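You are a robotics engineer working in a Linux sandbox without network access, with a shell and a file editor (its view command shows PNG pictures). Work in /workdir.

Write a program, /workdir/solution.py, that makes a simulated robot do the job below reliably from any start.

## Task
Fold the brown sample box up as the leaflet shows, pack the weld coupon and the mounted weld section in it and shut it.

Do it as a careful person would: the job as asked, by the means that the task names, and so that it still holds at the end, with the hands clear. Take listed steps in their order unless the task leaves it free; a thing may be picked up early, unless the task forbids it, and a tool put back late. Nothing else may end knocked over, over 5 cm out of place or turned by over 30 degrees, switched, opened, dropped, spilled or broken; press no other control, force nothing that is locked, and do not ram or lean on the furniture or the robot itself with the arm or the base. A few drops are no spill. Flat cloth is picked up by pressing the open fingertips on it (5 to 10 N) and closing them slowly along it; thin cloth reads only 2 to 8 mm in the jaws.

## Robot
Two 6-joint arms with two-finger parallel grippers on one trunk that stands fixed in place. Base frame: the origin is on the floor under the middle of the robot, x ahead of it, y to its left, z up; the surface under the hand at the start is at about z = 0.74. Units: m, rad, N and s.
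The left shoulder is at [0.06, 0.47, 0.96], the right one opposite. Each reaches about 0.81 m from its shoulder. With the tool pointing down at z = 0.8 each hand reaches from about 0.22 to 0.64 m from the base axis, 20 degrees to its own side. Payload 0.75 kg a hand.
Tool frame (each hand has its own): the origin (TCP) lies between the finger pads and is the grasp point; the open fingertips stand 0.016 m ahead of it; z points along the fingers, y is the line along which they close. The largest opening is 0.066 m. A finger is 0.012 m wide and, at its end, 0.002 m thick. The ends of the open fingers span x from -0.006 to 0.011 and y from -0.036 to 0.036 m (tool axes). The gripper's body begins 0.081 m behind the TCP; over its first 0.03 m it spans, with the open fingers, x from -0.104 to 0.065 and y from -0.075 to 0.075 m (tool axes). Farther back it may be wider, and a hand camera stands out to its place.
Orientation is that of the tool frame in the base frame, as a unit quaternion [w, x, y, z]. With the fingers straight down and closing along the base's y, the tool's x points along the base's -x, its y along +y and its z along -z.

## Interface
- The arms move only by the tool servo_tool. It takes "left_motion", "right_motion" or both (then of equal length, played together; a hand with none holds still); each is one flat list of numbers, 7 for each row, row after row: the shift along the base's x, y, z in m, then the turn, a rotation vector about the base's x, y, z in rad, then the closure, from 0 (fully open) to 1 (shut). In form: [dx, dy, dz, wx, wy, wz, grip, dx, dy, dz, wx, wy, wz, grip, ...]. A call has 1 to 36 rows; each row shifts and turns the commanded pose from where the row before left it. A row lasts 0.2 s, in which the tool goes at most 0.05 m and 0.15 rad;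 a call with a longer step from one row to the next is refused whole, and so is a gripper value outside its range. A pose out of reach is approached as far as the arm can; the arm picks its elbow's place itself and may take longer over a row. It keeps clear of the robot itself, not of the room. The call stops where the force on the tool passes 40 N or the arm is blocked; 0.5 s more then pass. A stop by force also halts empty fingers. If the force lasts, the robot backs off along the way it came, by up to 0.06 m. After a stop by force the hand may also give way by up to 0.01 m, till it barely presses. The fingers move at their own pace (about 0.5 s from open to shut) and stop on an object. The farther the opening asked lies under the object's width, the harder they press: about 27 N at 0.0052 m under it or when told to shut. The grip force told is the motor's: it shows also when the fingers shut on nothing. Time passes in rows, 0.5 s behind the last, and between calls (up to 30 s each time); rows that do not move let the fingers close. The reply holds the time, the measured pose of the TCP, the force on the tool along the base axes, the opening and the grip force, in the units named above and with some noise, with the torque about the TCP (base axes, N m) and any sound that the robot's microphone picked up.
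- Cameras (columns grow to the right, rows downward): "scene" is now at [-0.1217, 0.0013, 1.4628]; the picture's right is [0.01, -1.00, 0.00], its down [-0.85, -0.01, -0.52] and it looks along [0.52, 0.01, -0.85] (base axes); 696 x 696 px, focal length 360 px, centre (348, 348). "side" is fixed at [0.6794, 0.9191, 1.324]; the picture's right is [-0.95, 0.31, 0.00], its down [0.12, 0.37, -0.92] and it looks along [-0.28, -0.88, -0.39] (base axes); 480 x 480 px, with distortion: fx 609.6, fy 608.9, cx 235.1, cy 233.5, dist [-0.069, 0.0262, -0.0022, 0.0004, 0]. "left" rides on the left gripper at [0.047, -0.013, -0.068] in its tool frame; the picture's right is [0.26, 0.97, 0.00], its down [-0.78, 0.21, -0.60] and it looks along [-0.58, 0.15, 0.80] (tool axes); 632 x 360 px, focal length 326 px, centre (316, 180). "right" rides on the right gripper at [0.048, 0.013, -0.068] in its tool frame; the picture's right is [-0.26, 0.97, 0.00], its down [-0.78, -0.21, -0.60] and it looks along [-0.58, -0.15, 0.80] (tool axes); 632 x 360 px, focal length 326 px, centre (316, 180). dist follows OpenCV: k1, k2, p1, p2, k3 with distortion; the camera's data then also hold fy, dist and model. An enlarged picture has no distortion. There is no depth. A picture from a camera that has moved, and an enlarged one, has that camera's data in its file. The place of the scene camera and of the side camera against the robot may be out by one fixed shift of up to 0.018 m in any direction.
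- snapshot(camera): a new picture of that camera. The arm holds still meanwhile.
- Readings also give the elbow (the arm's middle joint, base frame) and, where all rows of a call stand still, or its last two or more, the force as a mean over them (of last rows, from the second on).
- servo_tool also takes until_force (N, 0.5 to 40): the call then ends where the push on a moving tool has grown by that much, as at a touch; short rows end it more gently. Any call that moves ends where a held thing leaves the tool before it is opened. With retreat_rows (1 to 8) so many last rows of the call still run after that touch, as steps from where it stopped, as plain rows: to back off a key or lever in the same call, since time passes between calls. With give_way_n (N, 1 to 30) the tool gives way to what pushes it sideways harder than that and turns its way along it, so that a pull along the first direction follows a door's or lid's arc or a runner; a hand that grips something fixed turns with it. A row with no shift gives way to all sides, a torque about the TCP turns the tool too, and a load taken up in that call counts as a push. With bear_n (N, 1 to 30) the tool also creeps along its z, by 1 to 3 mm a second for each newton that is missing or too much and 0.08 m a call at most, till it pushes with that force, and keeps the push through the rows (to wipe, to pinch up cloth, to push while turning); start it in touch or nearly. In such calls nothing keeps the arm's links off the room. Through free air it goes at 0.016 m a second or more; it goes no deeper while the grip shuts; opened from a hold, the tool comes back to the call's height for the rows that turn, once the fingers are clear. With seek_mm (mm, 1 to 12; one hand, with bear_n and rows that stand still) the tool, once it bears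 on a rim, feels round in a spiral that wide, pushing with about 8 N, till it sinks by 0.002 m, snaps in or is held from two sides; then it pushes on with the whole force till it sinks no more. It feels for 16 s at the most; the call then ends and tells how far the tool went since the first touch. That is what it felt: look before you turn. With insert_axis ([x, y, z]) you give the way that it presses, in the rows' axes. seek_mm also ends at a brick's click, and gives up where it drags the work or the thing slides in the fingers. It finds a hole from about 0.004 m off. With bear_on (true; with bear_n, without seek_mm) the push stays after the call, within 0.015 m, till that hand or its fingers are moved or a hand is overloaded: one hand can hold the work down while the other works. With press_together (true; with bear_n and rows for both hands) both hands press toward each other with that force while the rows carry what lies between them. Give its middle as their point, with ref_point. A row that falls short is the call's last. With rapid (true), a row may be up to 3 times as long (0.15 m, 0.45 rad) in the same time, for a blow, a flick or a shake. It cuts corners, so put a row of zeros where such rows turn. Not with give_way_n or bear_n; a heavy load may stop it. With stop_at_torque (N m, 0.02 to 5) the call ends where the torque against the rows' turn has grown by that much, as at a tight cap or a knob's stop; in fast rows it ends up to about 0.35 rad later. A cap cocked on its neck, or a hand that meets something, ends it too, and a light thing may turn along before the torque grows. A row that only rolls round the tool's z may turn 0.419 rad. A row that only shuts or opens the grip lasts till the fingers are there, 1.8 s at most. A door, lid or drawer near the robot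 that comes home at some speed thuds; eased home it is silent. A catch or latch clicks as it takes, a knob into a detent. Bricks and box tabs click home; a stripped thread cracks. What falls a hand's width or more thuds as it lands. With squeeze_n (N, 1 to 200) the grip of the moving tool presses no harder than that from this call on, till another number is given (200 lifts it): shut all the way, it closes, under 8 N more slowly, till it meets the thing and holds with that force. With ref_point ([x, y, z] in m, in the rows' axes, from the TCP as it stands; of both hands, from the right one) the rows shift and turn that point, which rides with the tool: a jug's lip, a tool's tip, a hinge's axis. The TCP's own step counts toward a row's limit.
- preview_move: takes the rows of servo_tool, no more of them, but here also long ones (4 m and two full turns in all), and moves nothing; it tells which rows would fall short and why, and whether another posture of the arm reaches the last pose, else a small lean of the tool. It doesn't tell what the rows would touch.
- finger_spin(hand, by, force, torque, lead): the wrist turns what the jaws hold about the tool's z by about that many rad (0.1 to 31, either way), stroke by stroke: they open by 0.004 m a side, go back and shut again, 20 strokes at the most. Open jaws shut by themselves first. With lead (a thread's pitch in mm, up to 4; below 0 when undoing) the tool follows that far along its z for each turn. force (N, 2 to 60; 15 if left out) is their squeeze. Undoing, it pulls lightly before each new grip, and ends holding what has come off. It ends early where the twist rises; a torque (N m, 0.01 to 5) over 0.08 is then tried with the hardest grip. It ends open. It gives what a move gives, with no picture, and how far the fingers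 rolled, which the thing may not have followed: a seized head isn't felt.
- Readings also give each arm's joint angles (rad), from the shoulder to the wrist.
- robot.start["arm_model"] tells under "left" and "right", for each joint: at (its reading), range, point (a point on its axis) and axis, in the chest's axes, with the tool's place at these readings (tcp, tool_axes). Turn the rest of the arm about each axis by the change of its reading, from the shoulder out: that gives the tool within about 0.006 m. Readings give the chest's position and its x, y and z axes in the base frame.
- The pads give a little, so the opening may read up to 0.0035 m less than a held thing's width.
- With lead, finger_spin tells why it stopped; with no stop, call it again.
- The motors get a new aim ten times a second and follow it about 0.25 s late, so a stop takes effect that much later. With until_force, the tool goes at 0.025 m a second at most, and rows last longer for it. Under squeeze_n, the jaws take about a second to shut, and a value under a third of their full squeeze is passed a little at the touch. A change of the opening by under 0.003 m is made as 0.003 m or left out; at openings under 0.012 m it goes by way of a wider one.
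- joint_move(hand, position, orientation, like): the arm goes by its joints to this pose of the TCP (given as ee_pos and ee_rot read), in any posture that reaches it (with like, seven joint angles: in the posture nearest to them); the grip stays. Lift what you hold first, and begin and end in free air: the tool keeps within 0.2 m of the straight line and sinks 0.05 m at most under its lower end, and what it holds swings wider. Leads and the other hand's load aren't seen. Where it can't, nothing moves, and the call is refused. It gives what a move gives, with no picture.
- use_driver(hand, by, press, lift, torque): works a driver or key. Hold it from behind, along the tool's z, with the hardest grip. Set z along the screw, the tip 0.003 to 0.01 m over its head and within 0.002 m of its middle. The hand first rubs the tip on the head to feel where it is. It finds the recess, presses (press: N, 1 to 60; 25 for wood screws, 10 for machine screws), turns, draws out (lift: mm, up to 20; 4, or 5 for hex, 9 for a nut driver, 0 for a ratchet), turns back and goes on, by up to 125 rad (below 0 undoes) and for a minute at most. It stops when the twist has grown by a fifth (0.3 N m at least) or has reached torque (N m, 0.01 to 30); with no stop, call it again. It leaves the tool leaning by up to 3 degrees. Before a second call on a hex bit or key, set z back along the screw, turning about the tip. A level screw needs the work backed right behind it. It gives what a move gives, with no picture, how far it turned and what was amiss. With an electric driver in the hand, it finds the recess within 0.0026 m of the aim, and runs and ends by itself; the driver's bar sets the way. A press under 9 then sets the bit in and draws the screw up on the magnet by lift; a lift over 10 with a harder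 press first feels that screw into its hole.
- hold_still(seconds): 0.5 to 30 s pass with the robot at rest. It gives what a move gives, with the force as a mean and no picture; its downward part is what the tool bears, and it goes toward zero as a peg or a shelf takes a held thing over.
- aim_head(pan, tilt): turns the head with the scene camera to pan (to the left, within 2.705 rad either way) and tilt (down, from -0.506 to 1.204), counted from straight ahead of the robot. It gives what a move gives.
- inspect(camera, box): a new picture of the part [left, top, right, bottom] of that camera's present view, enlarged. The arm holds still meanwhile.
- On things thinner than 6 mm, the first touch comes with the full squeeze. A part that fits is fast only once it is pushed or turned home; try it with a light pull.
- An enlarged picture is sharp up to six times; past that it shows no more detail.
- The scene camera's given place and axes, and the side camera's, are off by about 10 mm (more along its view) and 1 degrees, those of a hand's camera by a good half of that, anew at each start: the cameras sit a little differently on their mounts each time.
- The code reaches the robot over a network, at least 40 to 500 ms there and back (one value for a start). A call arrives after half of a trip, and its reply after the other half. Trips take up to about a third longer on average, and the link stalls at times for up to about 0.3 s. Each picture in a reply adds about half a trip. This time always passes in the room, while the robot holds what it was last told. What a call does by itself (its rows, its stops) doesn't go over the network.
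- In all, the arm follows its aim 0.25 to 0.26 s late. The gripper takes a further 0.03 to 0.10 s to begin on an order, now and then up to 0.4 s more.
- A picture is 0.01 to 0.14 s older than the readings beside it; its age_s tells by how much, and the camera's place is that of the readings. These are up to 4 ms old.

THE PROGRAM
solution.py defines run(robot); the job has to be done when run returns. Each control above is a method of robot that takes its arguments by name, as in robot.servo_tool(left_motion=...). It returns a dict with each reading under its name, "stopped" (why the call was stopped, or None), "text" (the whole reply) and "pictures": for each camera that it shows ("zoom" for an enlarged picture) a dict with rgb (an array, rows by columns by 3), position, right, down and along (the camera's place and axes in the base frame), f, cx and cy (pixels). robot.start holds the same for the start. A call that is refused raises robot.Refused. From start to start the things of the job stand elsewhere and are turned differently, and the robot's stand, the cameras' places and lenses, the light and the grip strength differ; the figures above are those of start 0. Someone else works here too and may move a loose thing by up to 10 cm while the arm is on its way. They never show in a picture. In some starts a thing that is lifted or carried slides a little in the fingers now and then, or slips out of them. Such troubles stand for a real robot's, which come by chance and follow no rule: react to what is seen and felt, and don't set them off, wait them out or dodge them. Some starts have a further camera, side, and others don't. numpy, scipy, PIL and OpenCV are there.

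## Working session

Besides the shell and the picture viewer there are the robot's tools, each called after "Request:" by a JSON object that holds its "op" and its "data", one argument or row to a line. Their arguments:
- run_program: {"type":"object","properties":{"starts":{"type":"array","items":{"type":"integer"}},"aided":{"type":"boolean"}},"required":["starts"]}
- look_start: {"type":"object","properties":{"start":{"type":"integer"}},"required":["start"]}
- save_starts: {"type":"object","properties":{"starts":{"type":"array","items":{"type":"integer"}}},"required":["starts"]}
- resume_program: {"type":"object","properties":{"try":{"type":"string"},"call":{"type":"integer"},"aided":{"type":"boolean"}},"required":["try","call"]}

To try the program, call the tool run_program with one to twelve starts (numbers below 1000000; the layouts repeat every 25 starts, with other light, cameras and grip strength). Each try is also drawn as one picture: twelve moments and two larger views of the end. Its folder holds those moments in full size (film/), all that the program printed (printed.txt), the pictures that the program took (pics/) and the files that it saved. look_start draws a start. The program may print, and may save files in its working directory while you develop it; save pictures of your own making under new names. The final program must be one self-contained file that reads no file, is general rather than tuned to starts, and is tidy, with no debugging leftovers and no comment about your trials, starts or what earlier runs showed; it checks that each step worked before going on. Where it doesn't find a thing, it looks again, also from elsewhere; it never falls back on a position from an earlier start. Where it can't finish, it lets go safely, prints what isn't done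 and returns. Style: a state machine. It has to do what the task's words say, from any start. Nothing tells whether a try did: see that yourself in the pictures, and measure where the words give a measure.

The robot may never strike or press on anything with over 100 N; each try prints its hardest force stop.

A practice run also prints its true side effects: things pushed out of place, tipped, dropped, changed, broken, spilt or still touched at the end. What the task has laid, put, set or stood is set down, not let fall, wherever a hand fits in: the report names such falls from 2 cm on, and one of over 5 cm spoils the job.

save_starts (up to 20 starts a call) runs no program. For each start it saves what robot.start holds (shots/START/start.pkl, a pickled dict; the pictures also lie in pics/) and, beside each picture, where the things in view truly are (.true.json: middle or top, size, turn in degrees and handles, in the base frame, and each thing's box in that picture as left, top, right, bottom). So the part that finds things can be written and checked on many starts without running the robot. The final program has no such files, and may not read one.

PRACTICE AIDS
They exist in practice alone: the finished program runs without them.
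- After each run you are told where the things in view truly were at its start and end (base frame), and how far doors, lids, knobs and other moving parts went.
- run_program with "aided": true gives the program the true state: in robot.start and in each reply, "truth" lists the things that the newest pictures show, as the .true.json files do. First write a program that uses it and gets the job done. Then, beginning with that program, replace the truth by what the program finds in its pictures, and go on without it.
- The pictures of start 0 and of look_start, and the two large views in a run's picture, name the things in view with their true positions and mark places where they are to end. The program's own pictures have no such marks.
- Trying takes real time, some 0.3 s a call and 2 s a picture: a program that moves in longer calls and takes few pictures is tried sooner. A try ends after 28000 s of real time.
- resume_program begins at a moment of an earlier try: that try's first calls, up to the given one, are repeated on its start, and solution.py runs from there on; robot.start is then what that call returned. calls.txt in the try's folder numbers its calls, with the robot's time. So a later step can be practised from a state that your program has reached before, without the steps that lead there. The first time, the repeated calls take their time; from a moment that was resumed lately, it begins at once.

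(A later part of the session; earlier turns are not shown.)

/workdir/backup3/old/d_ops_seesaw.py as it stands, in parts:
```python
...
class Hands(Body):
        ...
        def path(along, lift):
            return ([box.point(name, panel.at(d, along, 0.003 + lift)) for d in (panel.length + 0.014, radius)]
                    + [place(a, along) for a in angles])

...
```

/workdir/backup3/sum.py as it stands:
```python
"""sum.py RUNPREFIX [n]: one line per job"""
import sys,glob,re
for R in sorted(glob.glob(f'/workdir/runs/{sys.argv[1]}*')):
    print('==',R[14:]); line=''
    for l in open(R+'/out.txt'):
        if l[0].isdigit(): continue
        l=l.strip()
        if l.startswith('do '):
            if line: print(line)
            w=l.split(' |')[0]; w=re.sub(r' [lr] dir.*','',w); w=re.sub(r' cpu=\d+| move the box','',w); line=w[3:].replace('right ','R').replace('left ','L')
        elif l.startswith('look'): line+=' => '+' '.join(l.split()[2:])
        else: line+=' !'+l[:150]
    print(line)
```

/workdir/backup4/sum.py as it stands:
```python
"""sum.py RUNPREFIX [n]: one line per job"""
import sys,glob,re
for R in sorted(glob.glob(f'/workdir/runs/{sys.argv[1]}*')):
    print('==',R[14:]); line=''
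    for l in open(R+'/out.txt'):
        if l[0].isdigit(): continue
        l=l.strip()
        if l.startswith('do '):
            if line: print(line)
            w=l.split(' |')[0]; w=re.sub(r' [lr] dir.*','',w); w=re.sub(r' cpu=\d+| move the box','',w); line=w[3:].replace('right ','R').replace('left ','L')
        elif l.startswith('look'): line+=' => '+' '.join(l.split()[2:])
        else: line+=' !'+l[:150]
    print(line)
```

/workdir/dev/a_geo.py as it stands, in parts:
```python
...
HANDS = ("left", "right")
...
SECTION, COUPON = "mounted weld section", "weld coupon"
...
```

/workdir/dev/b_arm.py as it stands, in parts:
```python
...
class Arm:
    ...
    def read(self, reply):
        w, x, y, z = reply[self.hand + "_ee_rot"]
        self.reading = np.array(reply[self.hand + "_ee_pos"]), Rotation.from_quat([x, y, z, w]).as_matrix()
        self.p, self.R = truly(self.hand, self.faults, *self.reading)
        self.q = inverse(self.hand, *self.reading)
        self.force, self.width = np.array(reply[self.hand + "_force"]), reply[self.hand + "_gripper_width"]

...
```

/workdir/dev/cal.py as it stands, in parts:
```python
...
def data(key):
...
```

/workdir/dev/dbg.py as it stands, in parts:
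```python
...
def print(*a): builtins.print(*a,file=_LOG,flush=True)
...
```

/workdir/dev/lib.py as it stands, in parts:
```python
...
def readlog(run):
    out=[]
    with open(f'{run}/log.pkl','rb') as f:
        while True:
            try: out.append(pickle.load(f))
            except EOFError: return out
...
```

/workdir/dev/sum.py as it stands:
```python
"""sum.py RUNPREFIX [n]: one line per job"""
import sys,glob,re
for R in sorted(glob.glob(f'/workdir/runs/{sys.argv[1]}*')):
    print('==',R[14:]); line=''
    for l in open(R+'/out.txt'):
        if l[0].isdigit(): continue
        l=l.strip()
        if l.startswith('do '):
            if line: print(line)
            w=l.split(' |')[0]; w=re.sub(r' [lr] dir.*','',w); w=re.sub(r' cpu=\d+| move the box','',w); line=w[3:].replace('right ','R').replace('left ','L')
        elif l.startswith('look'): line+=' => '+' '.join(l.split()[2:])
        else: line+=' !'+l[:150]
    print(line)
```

```bash
cd /workdir/dev; python3 sum.py 057 | cut -c1-210 | sed 's/ | err([^)]*)//; s/ t=[0-9]*//'
```

```text
== 057_start1
 !calibrated 63 (415,-59,187) (417,-56,187) [[-1.0, 0.0, 0.24], [-0.01, 1.0, -0.53]] [[[0.67, 0.12], [0.64, -0.3]]] => (415,-59,187) !item 67 mounted weld section (573,276,0)  err 2mm -0d tilt 
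67 Drag 0.1 (415,-59,187) ->(455,1,157) => (453,-2,161)
82 RaiseLid lid 0.5 (453,-2,161)  => (452,1,161) lid=23
113 Drag 0.2 (452,1,161) ->(492,-59,171) => (486,-54,170)
128 FoldOver Rside 1.9 (486,-54,170)  => (488,-56,170) lid=20 Rs=86 Rfe=-33 Rbe=-32
169 Transfer weld coupon 0.3 (488,-56,170)  => (488,-56,170) !item 185 weld coupon (567,452,50)  err 3mm -2d tilt 0
185 Transfer mounted weld section 0.4 (488,-56,170)  => (488,-56,170) !item 202 mounted weld section (661,391,0)  err 3mm -0d tilt 0
202 Carry 0.0 (488,-56,170) ->(388,94,210) => (389,93,209)
213 FoldOver Lside 1.1 (389,93,209)  => (387,92,210) Ls=97 Lfe=-41 Lbe=-41
252 FoldEar Lfront ear 0.4 (387,92,210)  => (386,92,210) Ls=94 Lfe=91
270 Carry 0.0 (386,92,210) ->(466,92,150) => (466,92,151) Rfe=-33
280 FoldEar Rfront ear 0.8 (466,92,151)  => (463,92,151) Rfe=95 Rfe:95/91
297 Carry 0.0 (463,92,151) ->(443,32,161) => (444,33,161)
307 FoldOver front wall 0.5 (444,33,161)  => (442,32,161) fw=45
339 RollFront inner wall 0.3 (442,32,161)  => (445,30,160) fw=90 wt=90 iw=90 Rfe=90 Ls=90
374 Carry 0.0 (445,30,160) ->(405,-60,170) => (403,-58,170)
384 FoldEar Lback ear 1.1 (403,-58,170)  => (407,-57,168) Lbe=83
405 Carry 3.5 (407,-57,168) ->(487,33,38) => (488,32,39)
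416 Carry 0.0 (488,32,39) ->(427,33,8) => (426,31,8)
426 FoldEar Rback ear 1.0 (426,31,8)  => (429,33,9) Rbe=87
446 Carry 0.0 (429,33,9) ->(489,-27,39) => (487,-28,39)
456 FoldOver Rwing 0.6 (487,-28,39)  => (487,-29,38) lid=18 Rw=95
493 FoldOver flap 0.8 (487,-29,38)  => (484,-31,36) fl=66
528 Carry 0.0 (484,-31,36) ->(544,-31,86) => (543,-33,87)
540 FoldOver Lwing 0.8 (543,-33,87)  => (541,-32,86) Lw=93
578 Carry 0.0 (541,-32,86) ->(481,-32,46) => (481,-34,47) Lw=90
589 CreaseBack back wall 2.9 (481,-34,47)  => (483,-35,46) bw=19 lid=28 fl=66 bw:19/23 lid:28/23
611 Carry 0.0 (483,-35,46) ->(423,85,36) => (422,84,37)
621 Transfer weld coupon 0.0 (422,84,37)  => (423,81,38) !item 642 weld coupon (422,43,126) in err 1mm -1d tilt 0
642 Nudge weld coupon 2.0 (423,81,38)  => (423,81,37) !item 662 weld coupon (419,46,126) in err 2mm -1d tilt 0
662 Transfer mounted weld section 0.2 (423,81,37)  => (423,81,37) lid:27/23 !item 681 mounted weld section (439,135,0) in err 1mm -0d tilt 0 !item 681 weld coupon (419,46,128) in err 2m
681 Carry 0.0 (423,81,37) ->(403,81,17) => (402,80,17) !item 695 mounted weld section (435,124,0) in err 2mm -0d tilt 0 !item 695 weld coupon (387,49,108) in err 1mm 1d tilt 0
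695 Shut shut 0.0 (402,80,17)  => (402,72,16) bw=87 lid=99 fl=86 lid:99/94 => (402,72,16) | err(-0,-1,-0.0) lid:100/94 !done: the box is folded, packed and shut
== 057_start3
 !calibrated 64 (437,-48,155) (443,-53,155) [[-1.0, 0.0, 0.24], [1.0, 0.06, -0.91], [-0.01, 1.0, -0.53]] [[[0.66, 0.18], [0.61, -0.24]]] => (437,-48,155) !item 68 mounted weld section (436,362,0
68 RaiseLid lid 1.1 (437,-48,155)  => (436,-46,156) lid=23
98 Transfer weld coupon 0.2 (436,-46,156)  => (435,-46,156) !item 116 weld coupon (481,477,94)  err 5mm -0d tilt 0
116 Drag 0.4 (435,-46,156) ->(375,74,206) => (394,67,203)
131 Drag 0.3 (394,67,203) ->(374,97,203) => (378,92,202)
146 FoldOver Lside 1.3 (378,92,202)  => (375,89,203) lid=20 Ls=97 Lfe=-41 Lbe=-41
189 Carry 0.4 (375,89,203) ->(435,59,163) => (437,59,163)
199 Carry 1.0 (437,59,163) ->(455,29,153) => (458,31,153)
211 FoldOver Rside 2.8 (458,31,153)  => (458,30,152) Rs=88 Rfe=-36 Rbe=-35
250 FoldEar Rfront ear 1.0 (458,30,152)  => (458,31,153) Rfe=94
269 Carry 0.0 (458,31,153) ->(418,91,173) => (418,89,172)
280 FoldEar Lfront ear 0.4 (418,89,172)  => (417,89,172) Ls=93 Lfe=90
302 FoldOver front wall 1.1 (417,89,172)  => (415,81,172) fw=44
344 RollFront inner wall 0.3 (415,81,172)  => (418,80,171) fw=90 wt=90 iw=90 Rfe=90
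375 Carry 0.0 (418,80,171) ->(398,-40,171) => (398,-42,171)
386 FoldEar Lback ear 1.1 (398,-42,171)  => (399,-45,170) Lbe=86
407 Carry 1.3 (399,-45,170) ->(419,45,10) => (418,47,10)
419 FoldEar Rback ear 1.0 (418,47,10)  => (419,46,10) Rbe=87
439 Carry 0.0 (419,46,10) ->(459,-74,30) => (458,-74,30)
450 FoldOver Rwing 0.7 (458,-74,30)  => (455,-76,29) lid=17 Rw=97
493 FoldOver flap 0.7 (455,-76,29)  => (449,-78,27) fl=69
526 Carry 0.1 (449,-78,27) ->(509,12,97) => (510,10,97) lid=19 fl=65
537 FoldOver Lwing 0.8 (510,10,97)  => (509,10,97) fl=62 Lw=91 fl:62/66
573 Carry 0.0 (509,10,97) ->(489,100,127) => (488,99,126) lid=20 fl:62/66
584 CreaseBack back wall 3.2 (488,99,126)  => (487,100,126) bw=21 lid=24 fl=67
607 Transfer weld coupon 0.0 (487,100,126)  => (487,100,126) !item 628 weld coupon (492,134,36) in err 4mm 1d tilt 0
628 Transfer mounted weld section 0.2 (487,100,126)  => (487,100,126) !item 649 mounted weld section (490,46,0) in err 1mm 0d tilt 0 !item 649 weld coupon (492,134,36) in err 3mm 1d tilt
649 Carry 0.0 (487,100,126) ->(467,70,156) => (467,71,157) lid=26 !item 662 mounted weld section (497,25,0) in err 1mm 0d tilt 0 !item 662 weld coupon (454,104,66) in err 1mm -0d tilt 0
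662 Shut shut 0.0 (467,71,157)  => (466,77,159) bw=87 lid=90 fl=75 lid:90/95 => (466,77,159) | err(0,1,0.1) lid:90/95 !cannot go on: an item lies outside the shut box !not done: pack the 
== 057_start6
 !calibrated 63 (426,-53,206) (427,-57,206) [[-1.0, 0.0, 0.24], [-0.01, 1.0, -0.49], [1.0, 0.03, -0.96]] [[[0.65, 0.03], [0.75, -0.38]]] => (426,-53,206) !item 67 mounted weld section (485,241,0)
67 Drag 0.0 (426,-53,206) ->(366,37,196) => (379,23,195)
83 RaiseLid lid 0.2 (379,23,195)  => (377,26,195) lid=22
111 Drag 0.2 (377,26,195) ->(397,-64,225) => (401,-55,226)
127 FoldOver Lside 1.6 (401,-55,226)  => (399,-58,227) lid=20 Ls=95 Lfe=-40 Lbe=-40
167 Carry 1.1 (399,-58,227) ->(459,-58,197) => (461,-60,197)
179 Carry 3.0 (461,-60,197) ->(499,-58,177) => (500,-60,177)
190 FoldOver Rside 1.8 (500,-60,177)  => (498,-64,176) Rs=90 Rfe=-38 Rbe=-35
227 Carry 0.0 (498,-64,176) ->(378,-4,196) => (377,-5,197)
238 FoldEar Lfront ear 0.4 (377,-5,197)  => (378,-3,197) Lfe=89
256 Carry 0.0 (378,-3,197) ->(378,-123,337) => (375,-123,337) Rs=93 Rfe=-36 Ls=90
266 FoldEar Rfront ear 0.4 (375,-123,337)  => (376,-125,336) Rfe=94
285 FoldOver front wall 0.9 (376,-125,336)  => (379,-122,337) fw=45
321 RollFront inner wall 0.4 (379,-122,337)  => (378,-125,338) fw=90 wt=90 iw=90 Rs=90 Rfe=90
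353 Carry 0.0 (378,-125,338) ->(398,-5,8) => (396,-6,8)
364 FoldEar Rback ear 1.6 (396,-6,8)  => (398,-5,9) Rbe=85
385 Carry 0.2 (398,-5,9) ->(418,-65,169) => (416,-72,169)
397 FoldEar Lback ear 1.1 (416,-72,169)  => (417,-73,168) Lbe=86
417 Carry 0.0 (417,-73,168) ->(457,47,148) => (458,49,149)
428 FoldOver Lwing 0.6 (458,49,149)  => (454,50,150) lid=17 Lw=98
469 FoldOver flap 0.7 (454,50,150)  => (450,51,151) fl=71 Lw=95 fl:71/66
501 Carry 0.0 (450,51,151) ->(510,51,91) => (511,53,91) lid=19 fl=66 Lbe=83
512 FoldOver Rwing 0.8 (511,53,91)  => (508,54,93) Rw=93
552 Carry 0.0 (508,54,93) ->(488,24,133) => (488,25,133)
562 CreaseBack back wall 2.7 (488,25,133)  => (489,24,132) bw=19 lid=27 fl=67
584 Transfer mounted weld section 0.3 (489,24,132)  => (489,24,132) !item 603 mounted weld section (461,85,0) in err 1mm -0d tilt 0
603 Carry 0.0 (489,24,132) ->(489,54,142) => (489,56,143) lid:27/23 !item 615 mounted weld section (452,110,0) in err 2mm -0d tilt 0
615 Transfer weld coupon 3.9 (489,56,143)  => (489,56,143) bw:18/22 lid:27/23 !item 635 mounted weld section (452,110,0) in err 2mm -0d tilt 0 !item 635 weld coupon (492,11,142) in err 1m
635 Shut shut 1.3 (489,56,143)  => (495,60,146) bw=87 lid=91 fl=86 => (495,60,146) | err(-1,1,0.1) !done: the box is folded, packed and shut
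== 057_start9
 !calibrated 64 (363,-186,163) (362,-177,164) [[-1.0, 0.0, 0.24], [-0.69, 0.72, 0.22], [0.72, 0.7, -0.74]] [[[0.75, -0.24], [0.41, -0.49]]] => (363,-186,163) !item 68 mounted weld section (678,12
68 Transfer mounted weld section 4.7 (363,-186,163)  => (363,-186,163) !item 88 mounted weld section (694,271,0)  err 2mm 0d tilt 0
88 Transfer weld coupon 4.1 (363,-186,163)  => (363,-186,163) !item 110 weld coupon (676,-179,10)  err 2mm 0d tilt 0
110 Drag 0.4 (363,-186,163) ->(463,-6,163) => (469,-27,160)
126 Drag 0.1 (469,-27,160) ->(503,54,163) => (510,42,162)
142 RaiseLid lid 0.5 (510,42,162)  => (509,44,163) lid=22
171 Drag 2.3 (509,44,163) ->(529,14,123) => (526,41,136)
187 Drag 7.0 (526,41,136) ->(549,-16,103) => (536,-1,118)
204 Drag 0.7 (536,-1,118) ->(549,-16,103) => (532,-9,112)
219 Drag 0.7 (532,-9,112) ->(549,-16,103) => (540,-11,109)
234 FoldOver Lside 1.0 (540,-11,109)  => (536,-8,109) lid=20 Ls=89 Lfe=-18 Lbe=-18
274 FoldOver Rside 2.0 (536,-8,109)  => (538,-12,107) Rs=87 Rfe=-18 Rbe=-17
314 Carry 0.5 (538,-12,107) ->(518,48,137) => (519,50,138)
328 FoldEar Rfront ear 0.8 (519,50,138)  => (516,48,138) Rfe=95 Rfe:95/90
348 Carry 0.0 (516,48,138) ->(456,18,208) => (455,18,208) Rfe=90
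360 FoldEar Lfront ear 0.5 (455,18,208)  => (453,16,208) Lfe=90
383 Carry 0.0 (453,16,208) ->(493,-74,168) => (493,-76,168)
394 FoldOver front wall 0.5 (493,-76,168)  => (494,-79,168) fw=45
430 RollFront inner wall 1.5 (494,-79,168)  => (497,-83,165) fw=90 wt=90 iw=90 Rs=90
470 Carry 0.0 (497,-83,165) ->(417,-83,165) => (415,-81,165)
481 FoldEar Lback ear 0.6 (415,-81,165)  => (415,-81,164) Lbe=87
502 Carry 0.0 (415,-81,164) ->(415,-51,234) => (409,-51,234)
514 FoldEar Rback ear 2.2 (409,-51,234)  => (404,-59,236) Rbe=85
533 Carry 0.0 (404,-59,236) ->(324,-149,286) => (323,-147,286)
544 FoldOver Lwing 0.6 (323,-147,286)  => (323,-150,287) lid=18 Lw=89
582 Carry 0.0 (323,-150,287) ->(343,-210,327) => (343,-210,326) Lw:87/92
593 FoldOver flap 0.9 (343,-210,326)  => (347,-211,327) fl=78 Lw:87/91
636 Carry 0.0 (347,-211,327) ->(467,-241,47) => (462,-237,47) Lw:86/91
647 FoldOver Rwing 0.8 (462,-237,47)  => (464,-237,46) Rw=96 Lw:86/91
687 Carry 0.0 (464,-237,46) ->(464,-177,36) => (463,-177,36) Lw:86/91
698 CreaseBack back wall 3.3 (463,-177,36)  => (458,-169,36) bw=19 lid=27 fl=71 Lw:87/91
721 Carry 0.0 (458,-169,36) ->(418,-109,46) => (418,-111,45) Lw:87/91
733 Transfer weld coupon 2.6 (418,-111,45)  => (418,-111,45) Lw:87/91 !item 752 weld coupon (417,-149,136) in err 2mm 0d tilt 0
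752 Carry 1.4 (418,-111,45) ->(418,-21,255) => (417,-26,255) bw=24 lid=21 Rbe=84 Rw=91 Lbe=88 Lw=92
766 Carry 0.0 (417,-26,255) ->(438,9,245) => (442,8,245)
781 Transfer mounted weld section 1.1 (442,8,245)  => (442,8,245) !item 804 mounted weld section (454,-47,0) in err 2mm -0d tilt 0
804 Carry 0.0 (442,8,245) ->(462,8,175) => (462,11,176) Rw:90/94 !item 817 mounted weld section (414,-20,0) in err 2mm 0d tilt 0 !item 817 weld coupon (492,34,88) in err 1mm 1d tilt 0
817 Nudge weld coupon 4.7 (462,11,176)  => (460,8,176) Rw:90/94 !item 841 mounted weld section (413,-22,0) in err 1mm 0d tilt 0 !item 841 weld coupon (490,29,88) in err 1mm 1d tilt 0
841 Shut shut 0.0 (460,8,176)  => (461,24,175) bw=85 lid=93 fl=86 => (461,24,175) | err(0,1,0.3) !done: the box is folded, packed and shut
```

```bash
cd /workdir/dev; sed -n '/do 642/,/do 662/p' ../runs/057_start1/out.txt | cut -c1-170; sed -n '/do 817/,/do 841/p' ../runs/057_start9/out.txt | cut -c1-170;  sed -n '/do 339/,/do 374/p' ../runs/057_start1/out.txt | cut -c1-170; grep -c click ../runs/057*/out.txt; grep -h "cpu=" ../runs/057_start9/out.txt | tail -1
```

```text
  do 642 t=1359 cpu=174 Nudge weld coupon 2.0 (423,81,38)  r dir0 tilt42 q[60 48 82 -54 18 70] | l dir180 tilt15 q[-36 53 65 -16 67 -67] |
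643 travel r[-24 -27 125] e[0 3 0] F[-2 -1 2] | l[45 8 103] e[0 -2 -1] F[-2 8 0]  
645 touch l[44 9 12] e[-1 -1 0] F[0 -2 2]  
646 touch l[45 9 5] e[0 -1 -1] F[-1 3 2]  
647 touch l[45 8 4] e[0 -2 1] F[-2 3 3]  
648 touch l[45 8 4] e[0 -2 4] F[-1 5 8]  
649 press l[45 7 4] e[0 -3 0] F[0 -2 20] box=(425,85,38.0,0) 
650 touch r[-25 -27 33] e[-1 2 0] F[-3 0 3]  
651 settle r[-24 -28 33] e[0 1 0] F[-2 0 2]  
652 touch r[-23 -30 28] e[1 0 1] F[-2 0 2]  
653 touch r[-23 -30 26] e[1 -1 1] F[-4 -1 3]  
654 touch r[-23 -29 25] e[1 0 4] F[-5 -2 6]  
655 press r[-22 -29 25] e[2 0 0] F[0 0 7]  
656 perform r[-24 -11 26] e[1 0 0] F[-3 -5 7] box=(425,86,38.0,0) 
657 let_go l[45 9 20] e[0 2 -4] F[0 1 -4] | r[-25 -10 44] e[-1 1 -1] F[5 1 -4]  
658 leave r[-23 -10 120] e[0 1 0] F[1 -1 -4] | l[46 8 118] e[0 0 -2] F[-1 1 -4]  
659 travel r[-429 -304 274] e[0 -1 0] F[3 -1 1] | l[83 363 273] e[0 -1 -1] F[3 -4 2]  
  look 661 (423,81,37)   | err(-0,-2,-0.1) 
  item 662 weld coupon (419,46,126) in err 2mm -1d tilt 0
  do 662 t=1391 cpu=177 Transfer mounted weld section 0.2 (423,81,37)  l dir-37 tilt15 q[-8 55 59 3 51 -10] |
  do 817 t=1711 cpu=235 Nudge weld coupon 4.7 (462,11,176)  l dir90 tilt30 q[-37 55 62 -33 51 -104] | r dir-90 tilt30 q[40 49 77 36 37 -102] |
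818 travel l[-27 -23 123] e[1 2 -2] F[7 -5 1] | r[-1 48 105] e[-1 -2 -1] F[5 5 1]  
820 touch r[1 51 11] e[1 1 -3] F[3 3 3]  
821 settle r[0 50 12] e[0 0 -1] F[3 2 2]  
822 touch r[-3 46 11] e[-3 -4 4] F[0 1 2]  
823 touch r[-2 46 9] e[-2 -4 4] F[1 1 2]  
824 touch r[-2 46 6] e[-2 -4 5] F[2 2 3]  
825 touch r[-3 45 6] e[-3 -5 8] F[4 5 6] box=(458,22,177.0,0) 
826 press r[-3 46 5] e[-3 -4 -1] F[-5 -8 13] box=(458,21,177.0,0) 
827 touch l[-27 -23 35] e[0 3 3] F[-2 0 2]  
828 settle l[-28 -24 31] e[0 2 -1] F[-1 1 2]  
829 touch l[-29 -25 26] e[-1 1 0] F[0 -1 1] box=(457,21,177.0,0) 
830 touch l[-29 -25 25] e[-1 1 2] F[1 -2 4]  
831 touch l[-30 -24 25] e[-3 2 5] F[0 0 5]  
832 press l[-30 -23 25] e[-2 2 0] F[-1 2 11]  
833 perform l[-30 -15 25] e[-2 -4 0] F[4 -6 7] box=(457,20,177.0,0) 
834 let_go l[-28 -16 38] e[1 -1 -7] F[0 0 -4] | r[2 50 25] e[5 3 0] F[-3 -4 -3] bw=21.4 box=(456,19,177.0,0) 
835 leave l[-31 -14 118] e[-1 1 -2] F[-1 1 -3] | r[-2 47 121] e[0 0 1] F[0 -1 -2]  
836 travel l[222 -396 271] e[-3 -1 -3] F[-4 1 1] | r[163 446 274] e[0 1 0] F[-3 -2 0]  
837 home l[226 -395 272] e[1 -1 -2] F[0 0 1]  
  look 839 (460,8,176)   | err(0,1,-0.1) Rw:90/94
  item 841 mounted weld section (413,-22,0) in err 1mm 0d tilt 0
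  item 841 weld coupon (490,29,88) in err 1mm 1d tilt 0
  do 841 t=1764 cpu=238 Shut shut 0.0 (460,8,176)  r dir-90 tilt30 q[10 21 113 43 46 -16] | l dir90 tilt56 q[-28 47 88 -79 50 -116] |
  do 339 t=699 cpu=81 RollFront inner wall 0.3 (442,32,161)  l dir0 tilt0 q[-29 42 75 0 63 -10] | r dir-90 tilt30 q[46 46 84 30 25 40] |
340 travel l[1 -177 154] e[1 -1 -1] F[8 -2 0] w56 | r[1 47 105] e[1 -3 1] F[3 6 1]  
342 touch r[2 49 12] e[2 -1 0] F[2 5 1]  
343 settle r[0 49 11] e[0 -1 0] F[2 5 2]  
344 touch r[-1 48 8] e[-1 -2 2] F[2 5 2]  
345 touch r[-1 48 5] e[-1 -2 2] F[1 2 2]  
346 touch r[-1 47 3] e[-1 -3 3] F[3 5 3]  
347 touch r[-2 46 3] e[-2 -4 6] F[1 4 6] box=(445,37,162.0,0) 
348 press r[-2 46 2] e[-2 -4 -1] F[-1 -5 19]  
349 press r[-2 46 2] e[-2 -4 -1] F[-1 -3 23]  
350 perform l[-1 -176 56] e[-1 0 1] F[-1 0 2] w56  
351 perform l[0 -78 81] e[0 4 1] F[9 -6 0] w56 iw=7.0 wt=8.3 fw=90.5 box=(446,36,161.0,0) 
352 perform l[-1 -69 73] e[-1 9 7] F[5 -6 7] w55 iw=11.8 wt=22.7 Lfe=91.0 
353 perform l[1 -59 62] e[1 9 0] F[3 -5 6] w55 wt=53.7 
354 perform l[2 -57 55] e[2 0 -3] F[5 -6 4] w55 iw=10.8 wt=72.3 
355 perform l[5 -62 67] e[5 16 1] F[-10 4 0] w56 iw=4.8 wt=51.4 fw=88.9 box=(445,36,161.0,0) 
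356 perform l[6 -59 61] e[6 9 -1] F[5 -3 5] w56 wt=62.0 fw=90.5 
357 perform l[5 -56 53] e[5 1 -5] F[8 -5 5] w56 iw=7.8 wt=76.9 
358 perform l[2 -55 42] e[2 -4 -3] F[8 -3 8] w56 iw=12.0 wt=98.3 
359 perform l[1 -36 37] e[1 0 -3] F[7 -4 8] w36 iw=14.9 
360 perform l[0 -38 27] e[0 -2 -1] F[-2 1 7] w33 iw=33.7 
361 perform l[5 -68 2] e[5 3 -4] F[6 -2 14] w30 | r[-2 48 2] e[-2 -2 -1] F[0 -3 16] iw=55.6 Lfe=89.9 
362 perform l[3 -78 3] e[3 0 -3] F[-6 2 0] w8 iw=109.2 wt=70.9 Rfe=89.6 box=(446,35,160.0,0) 
363 perform l[3 -75 3] e[3 3 -3] F[-12 6 -1] w13 iw=108.3 
364 perform l[3 -78 3] e[3 0 -3] F[12 -6 0] w9 iw=106.7 wt=73.5 box=(446,35,161.0,0) 
365 perform l[3 -75 3] e[3 3 -3] F[-11 6 -2] w13 fw=89.6 
366 perform l[1 -78 6] e[1 0 0] F[14 -7 4] w9 iw=101.3 wt=79.1 fw=90.5 box=(447,35,160.0,1) 
367 perform l[1 -75 5] e[1 3 -1] F[-9 5 -7] w13 wt=77.3 fw=89.5 box=(447,34,160.0,0) 
368 perform l[0 -78 9] e[0 0 3] F[14 -8 7] w10 iw=99.7 wt=80.8 fw=90.6 bw=1.9 box=(447,34,160.0,2) heard: click, click
369 perform l[-3 -83 9] e[-3 -5 3] F[6 -4 4] w59 iw=98.1 fw=89.5 bw=0.1 lid=21.6 box=(448,34,160.0,0) 
370 let_go l[-3 -82 28] e[0 1 -1] F[-1 1 -3] w59 | r[-5 49 21] e[-1 0 -1] F[-1 -2 -4] box=(447,33,160.0,0) 
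371 leave l[-3 -81 120] e[0 2 0] F[0 1 -3] w59 | r[-6 47 121] e[-1 -2 1] F[0 0 -4]  
372 travel l[289 -313 274] e[-1 0 0] F[-4 -1 2] w59 | r[21 484 276] e[-1 -2 2] F[-3 -2 1]  
  look 374 (445,30,160)  fw=90 wt=90 iw=90 Rfe=90 Ls=90 | err(-0,0,-0.3) 
  do 374 t=762 cpu=88 Carry move the box 0.0 (445,30,160) ->(405,-60,170) l dir180 tilt0 q[-50 40 84 0 56 60] |
../runs/057_start1/out.txt:1
../runs/057_start3/out.txt:1
../runs/057_start6/out.txt:1
../runs/057_start9/out.txt:1
  do 841 t=1764 cpu=238 Shut shut 0.0 (460,8,176)  r dir-90 tilt30 q[10 21 113 43 46 -16] | l dir90 tilt56 q[-28 47 88 -79 50 -116] |
```

View /workdir/runs/057_start3/film.png

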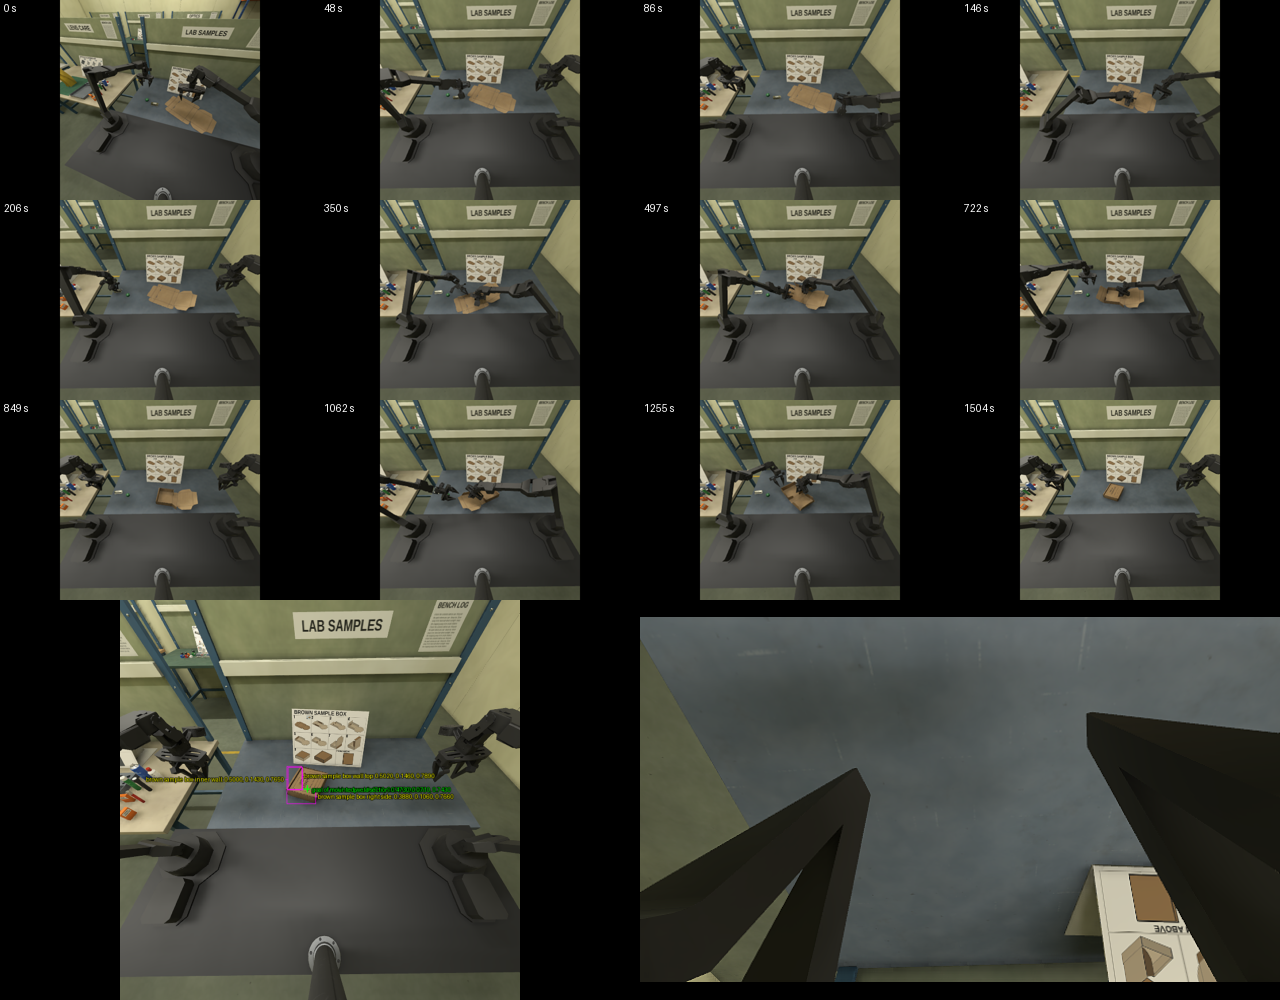

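```bash
cd /workdir/dev; grep -A3 MOVED ../runs/0*/out.txt | cut -c1-170 | head -20; cat > /tmp/t2.py <<'E'
exec(open('/workdir/dev/data.py').read())
for run in sorted(glob.glob('/workdir/runs/0*')):
    if not os.path.exists(run+'/log.pkl'): continue
    try: L=readlog(run)
    except Exception: continue
    last={}; out=[]
    for n,d in enumerate(L):
        for t in d.get('truth',[]):
            if 'now' in t or 'centre' not in t: continue
            c=np.array(t['centre']); k=t['name']
            if k in last and np.linalg.norm(c-last[k][1])>0.012 and 'inside' not in k:
                seg=L[last[k][0]:n+1]; near=min([np.linalg.norm(np.array(e[h+'_ee_pos'])-last[k][1]) for e in seg for h in HANDS if h+'_ee_pos' in e] or [9])
                if k not in (SECTION,COUPON,'brown sample box') or near>0.09 and k!='brown sample box' and c[2]<0.751 or k=='brown sample box' and min(e[h+'_ee_pos'][2] for e in seg for h in HANDS if h+'_ee_pos' in e)>0.83:
                    out.append(f"{last[k][0]}-{n} {k} {np.linalg.norm(c-last[k][1])*1000:.0f}mm near {near*1000:.0f}")
            last[k]=(n,c)
    if out: print(run[14:],out[:5])
E
python3 /tmp/t2.py
```

```text
Traceback (most recent call last):
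  File "/tmp/t2.py", line 8, in <module>
    for t in d.get('truth',[]):
             ^^^^^
AttributeError: 'list' object has no attribute 'get'
```

```bash
cd /workdir/dev; sed -i "s/    last={}; out=\[\]/    last={}; out=[]; L=[d for d in L if isinstance(d,dict)]/" /tmp/t2.py; python3 /tmp/t2.py | cut -c1-300; grep -l "held thing left" ../runs/0*/out.txt | tr '\n' ' '
```

```text
029_start10 ['24-25 brown sample box 52mm near 112']
031_start10 ['24-25 brown sample box 156mm near 94']
032_start10 ['26-27 brown sample box 396mm near 88']
038_start10 ['15-16 brown sample box 16mm near 116']
040_start10 ['76-77 brown sample box 49mm near 106']
041_start10 ['2-3 brown sample box 15mm near 171']
043_start10 ['82-83 brown sample box 115mm near 106']
048_start2 ['133-134 brown sample box 12mm near 175', '392-393 mounted weld section 73mm near 102']
051_start2 ['12-13 mounted weld section 42mm near 99', '13-14 mounted weld section 41mm near 98']
052_start2 ['12-13 mounted weld section 62mm near 98', '13-14 mounted weld section 21mm near 102']
053_start17 ['119-120 sample box leaflet 27mm near 298']
../runs/028_start10/out.txt ../runs/029_start10/out.txt ../runs/030_start10/out.txt ../runs/031_start10/out.txt ../runs/032_start10/out.txt ../runs/034_start10/out.txt ../runs/040_start10/out.txt ../runs/042_start10/out.txt ../runs/053_start15/out.txt ../runs/053_start22/out.txt ../runs/053_start5/out.txt ../runs/056_start0/out.txt ../runs/056_start20/out.txt ../runs/057_start9/out.txt 
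```

```bash
cd /workdir/dev; cat > /tmp/t3.py <<'E'
exec(open('/workdir/dev/data.py').read())
L=readlog('/workdir/runs/053_start17'); last=None
for n,d in enumerate(L):
    for t in d.get('truth',[]):
        if 'leaflet' in t['name'] and (last is None or np.linalg.norm(np.array(t['centre'])-last)>0.001): print(n,t['centre'],t['yaw'],t.get('tilt')); last=np.array(t['centre'])
E
python3 /tmp/t3.py; grep -n "^11[5-9] \|^12[0-3] \|  do 1[01]" ../runs/053_start17/out.txt | cut -c1-200; grep -B1 -A2 "held thing left" ../runs/057_start9/out.txt ../runs/056_start0/out.txt | cut -c1-220
```

```text
0 [0.65, -0.361, 0.873] -114.0 0
120 [0.672, -0.377, 0.873] -116.0 0
88:  do 114 t=229 cpu=14 Transfer mounted weld section 3.3 (438,-14,175)  r dir-146 tilt30 q[34 62 50 -4 38 8] |
89:115 travel r[-191 65 109] e[0 -1 0] F[3 3 1]  
90:117 perform r[-189 67 11] e[1 1 -1] F[5 4 2]  
91:118 settle r[-189 67 11] e[1 0 -1] F[6 4 2]  
92:119 perform r[-191 65 9] e[0 -1 1] F[6 5 2] w38  
93:120 ferry r[17 470 27] e[-1 0 1] F[-4 0 -4] w38  
94:121 touch r[18 470 17] e[0 1 1] F[1 0 2] w38  
95:122 touch r[17 469 11] e[-1 0 0] F[3 0 2] w38  
96:123 touch r[17 469 8] e[-1 0 1] F[2 -1 2] w38  
../runs/057_start9/out.txt-453 perform l[5 -70 5] e[5 1 -1] F[0 2 17] w30 | r[-2 48 3] e[-2 -2 -1] F[-1 -1 20] iw=56.0 Rfe=89.9 
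../runs/057_start9/out.txt:454 perform l[5 -70 5] e[5 8 -1] F[3 -3 3] w30  stopped in row 1 (left hand): the held thing left the tool; the commanded pose is now the measured one
../runs/057_start9/out.txt-455 perform l[0 -76 6] e[0 2 0] F[-7 6 -1] w8 | r[-2 53 3] e[-2 3 0] F[-3 -3 14] wt=70.8 iw=109.3 box=(496,-70,167.0,0) 
../runs/057_start9/out.txt-456 perform l[0 -75 6] e[0 3 0] F[-10 9 -2] w12 box=(495,-70,167.0,0) 
--
../runs/056_start0/out.txt-448 perform l[1 -39 36] e[1 -3 -4] F[8 -11 8] w37 Rfe=90.6 fw=88.2 Lfe=90.6 wt=97.5 iw=17.1 
../runs/056_start0/out.txt:449 perform l[0 -40 22] e[0 -3 -6] F[2 -3 2] w32 fw=89.4 iw=40.6 stopped in row 4 (left hand): the held thing left the tool; the commanded pose is now the measured one
../runs/056_start0/out.txt-450 perform l[0 -38 22] e[0 -1 -6] F[-1 2 3] w32 | r[-1 51 3] e[-1 1 -1] F[-8 -8 12] box=(430,-30,179.0,0) 
../runs/056_start0/out.txt-451 perform l[9 -67 2] e[9 4 -4] F[0 4 17] w29 | r[0 51 3] e[0 1 0] F[-5 -6 8] Rfe=89.6 Lfe=89.6 iw=57.3 
```

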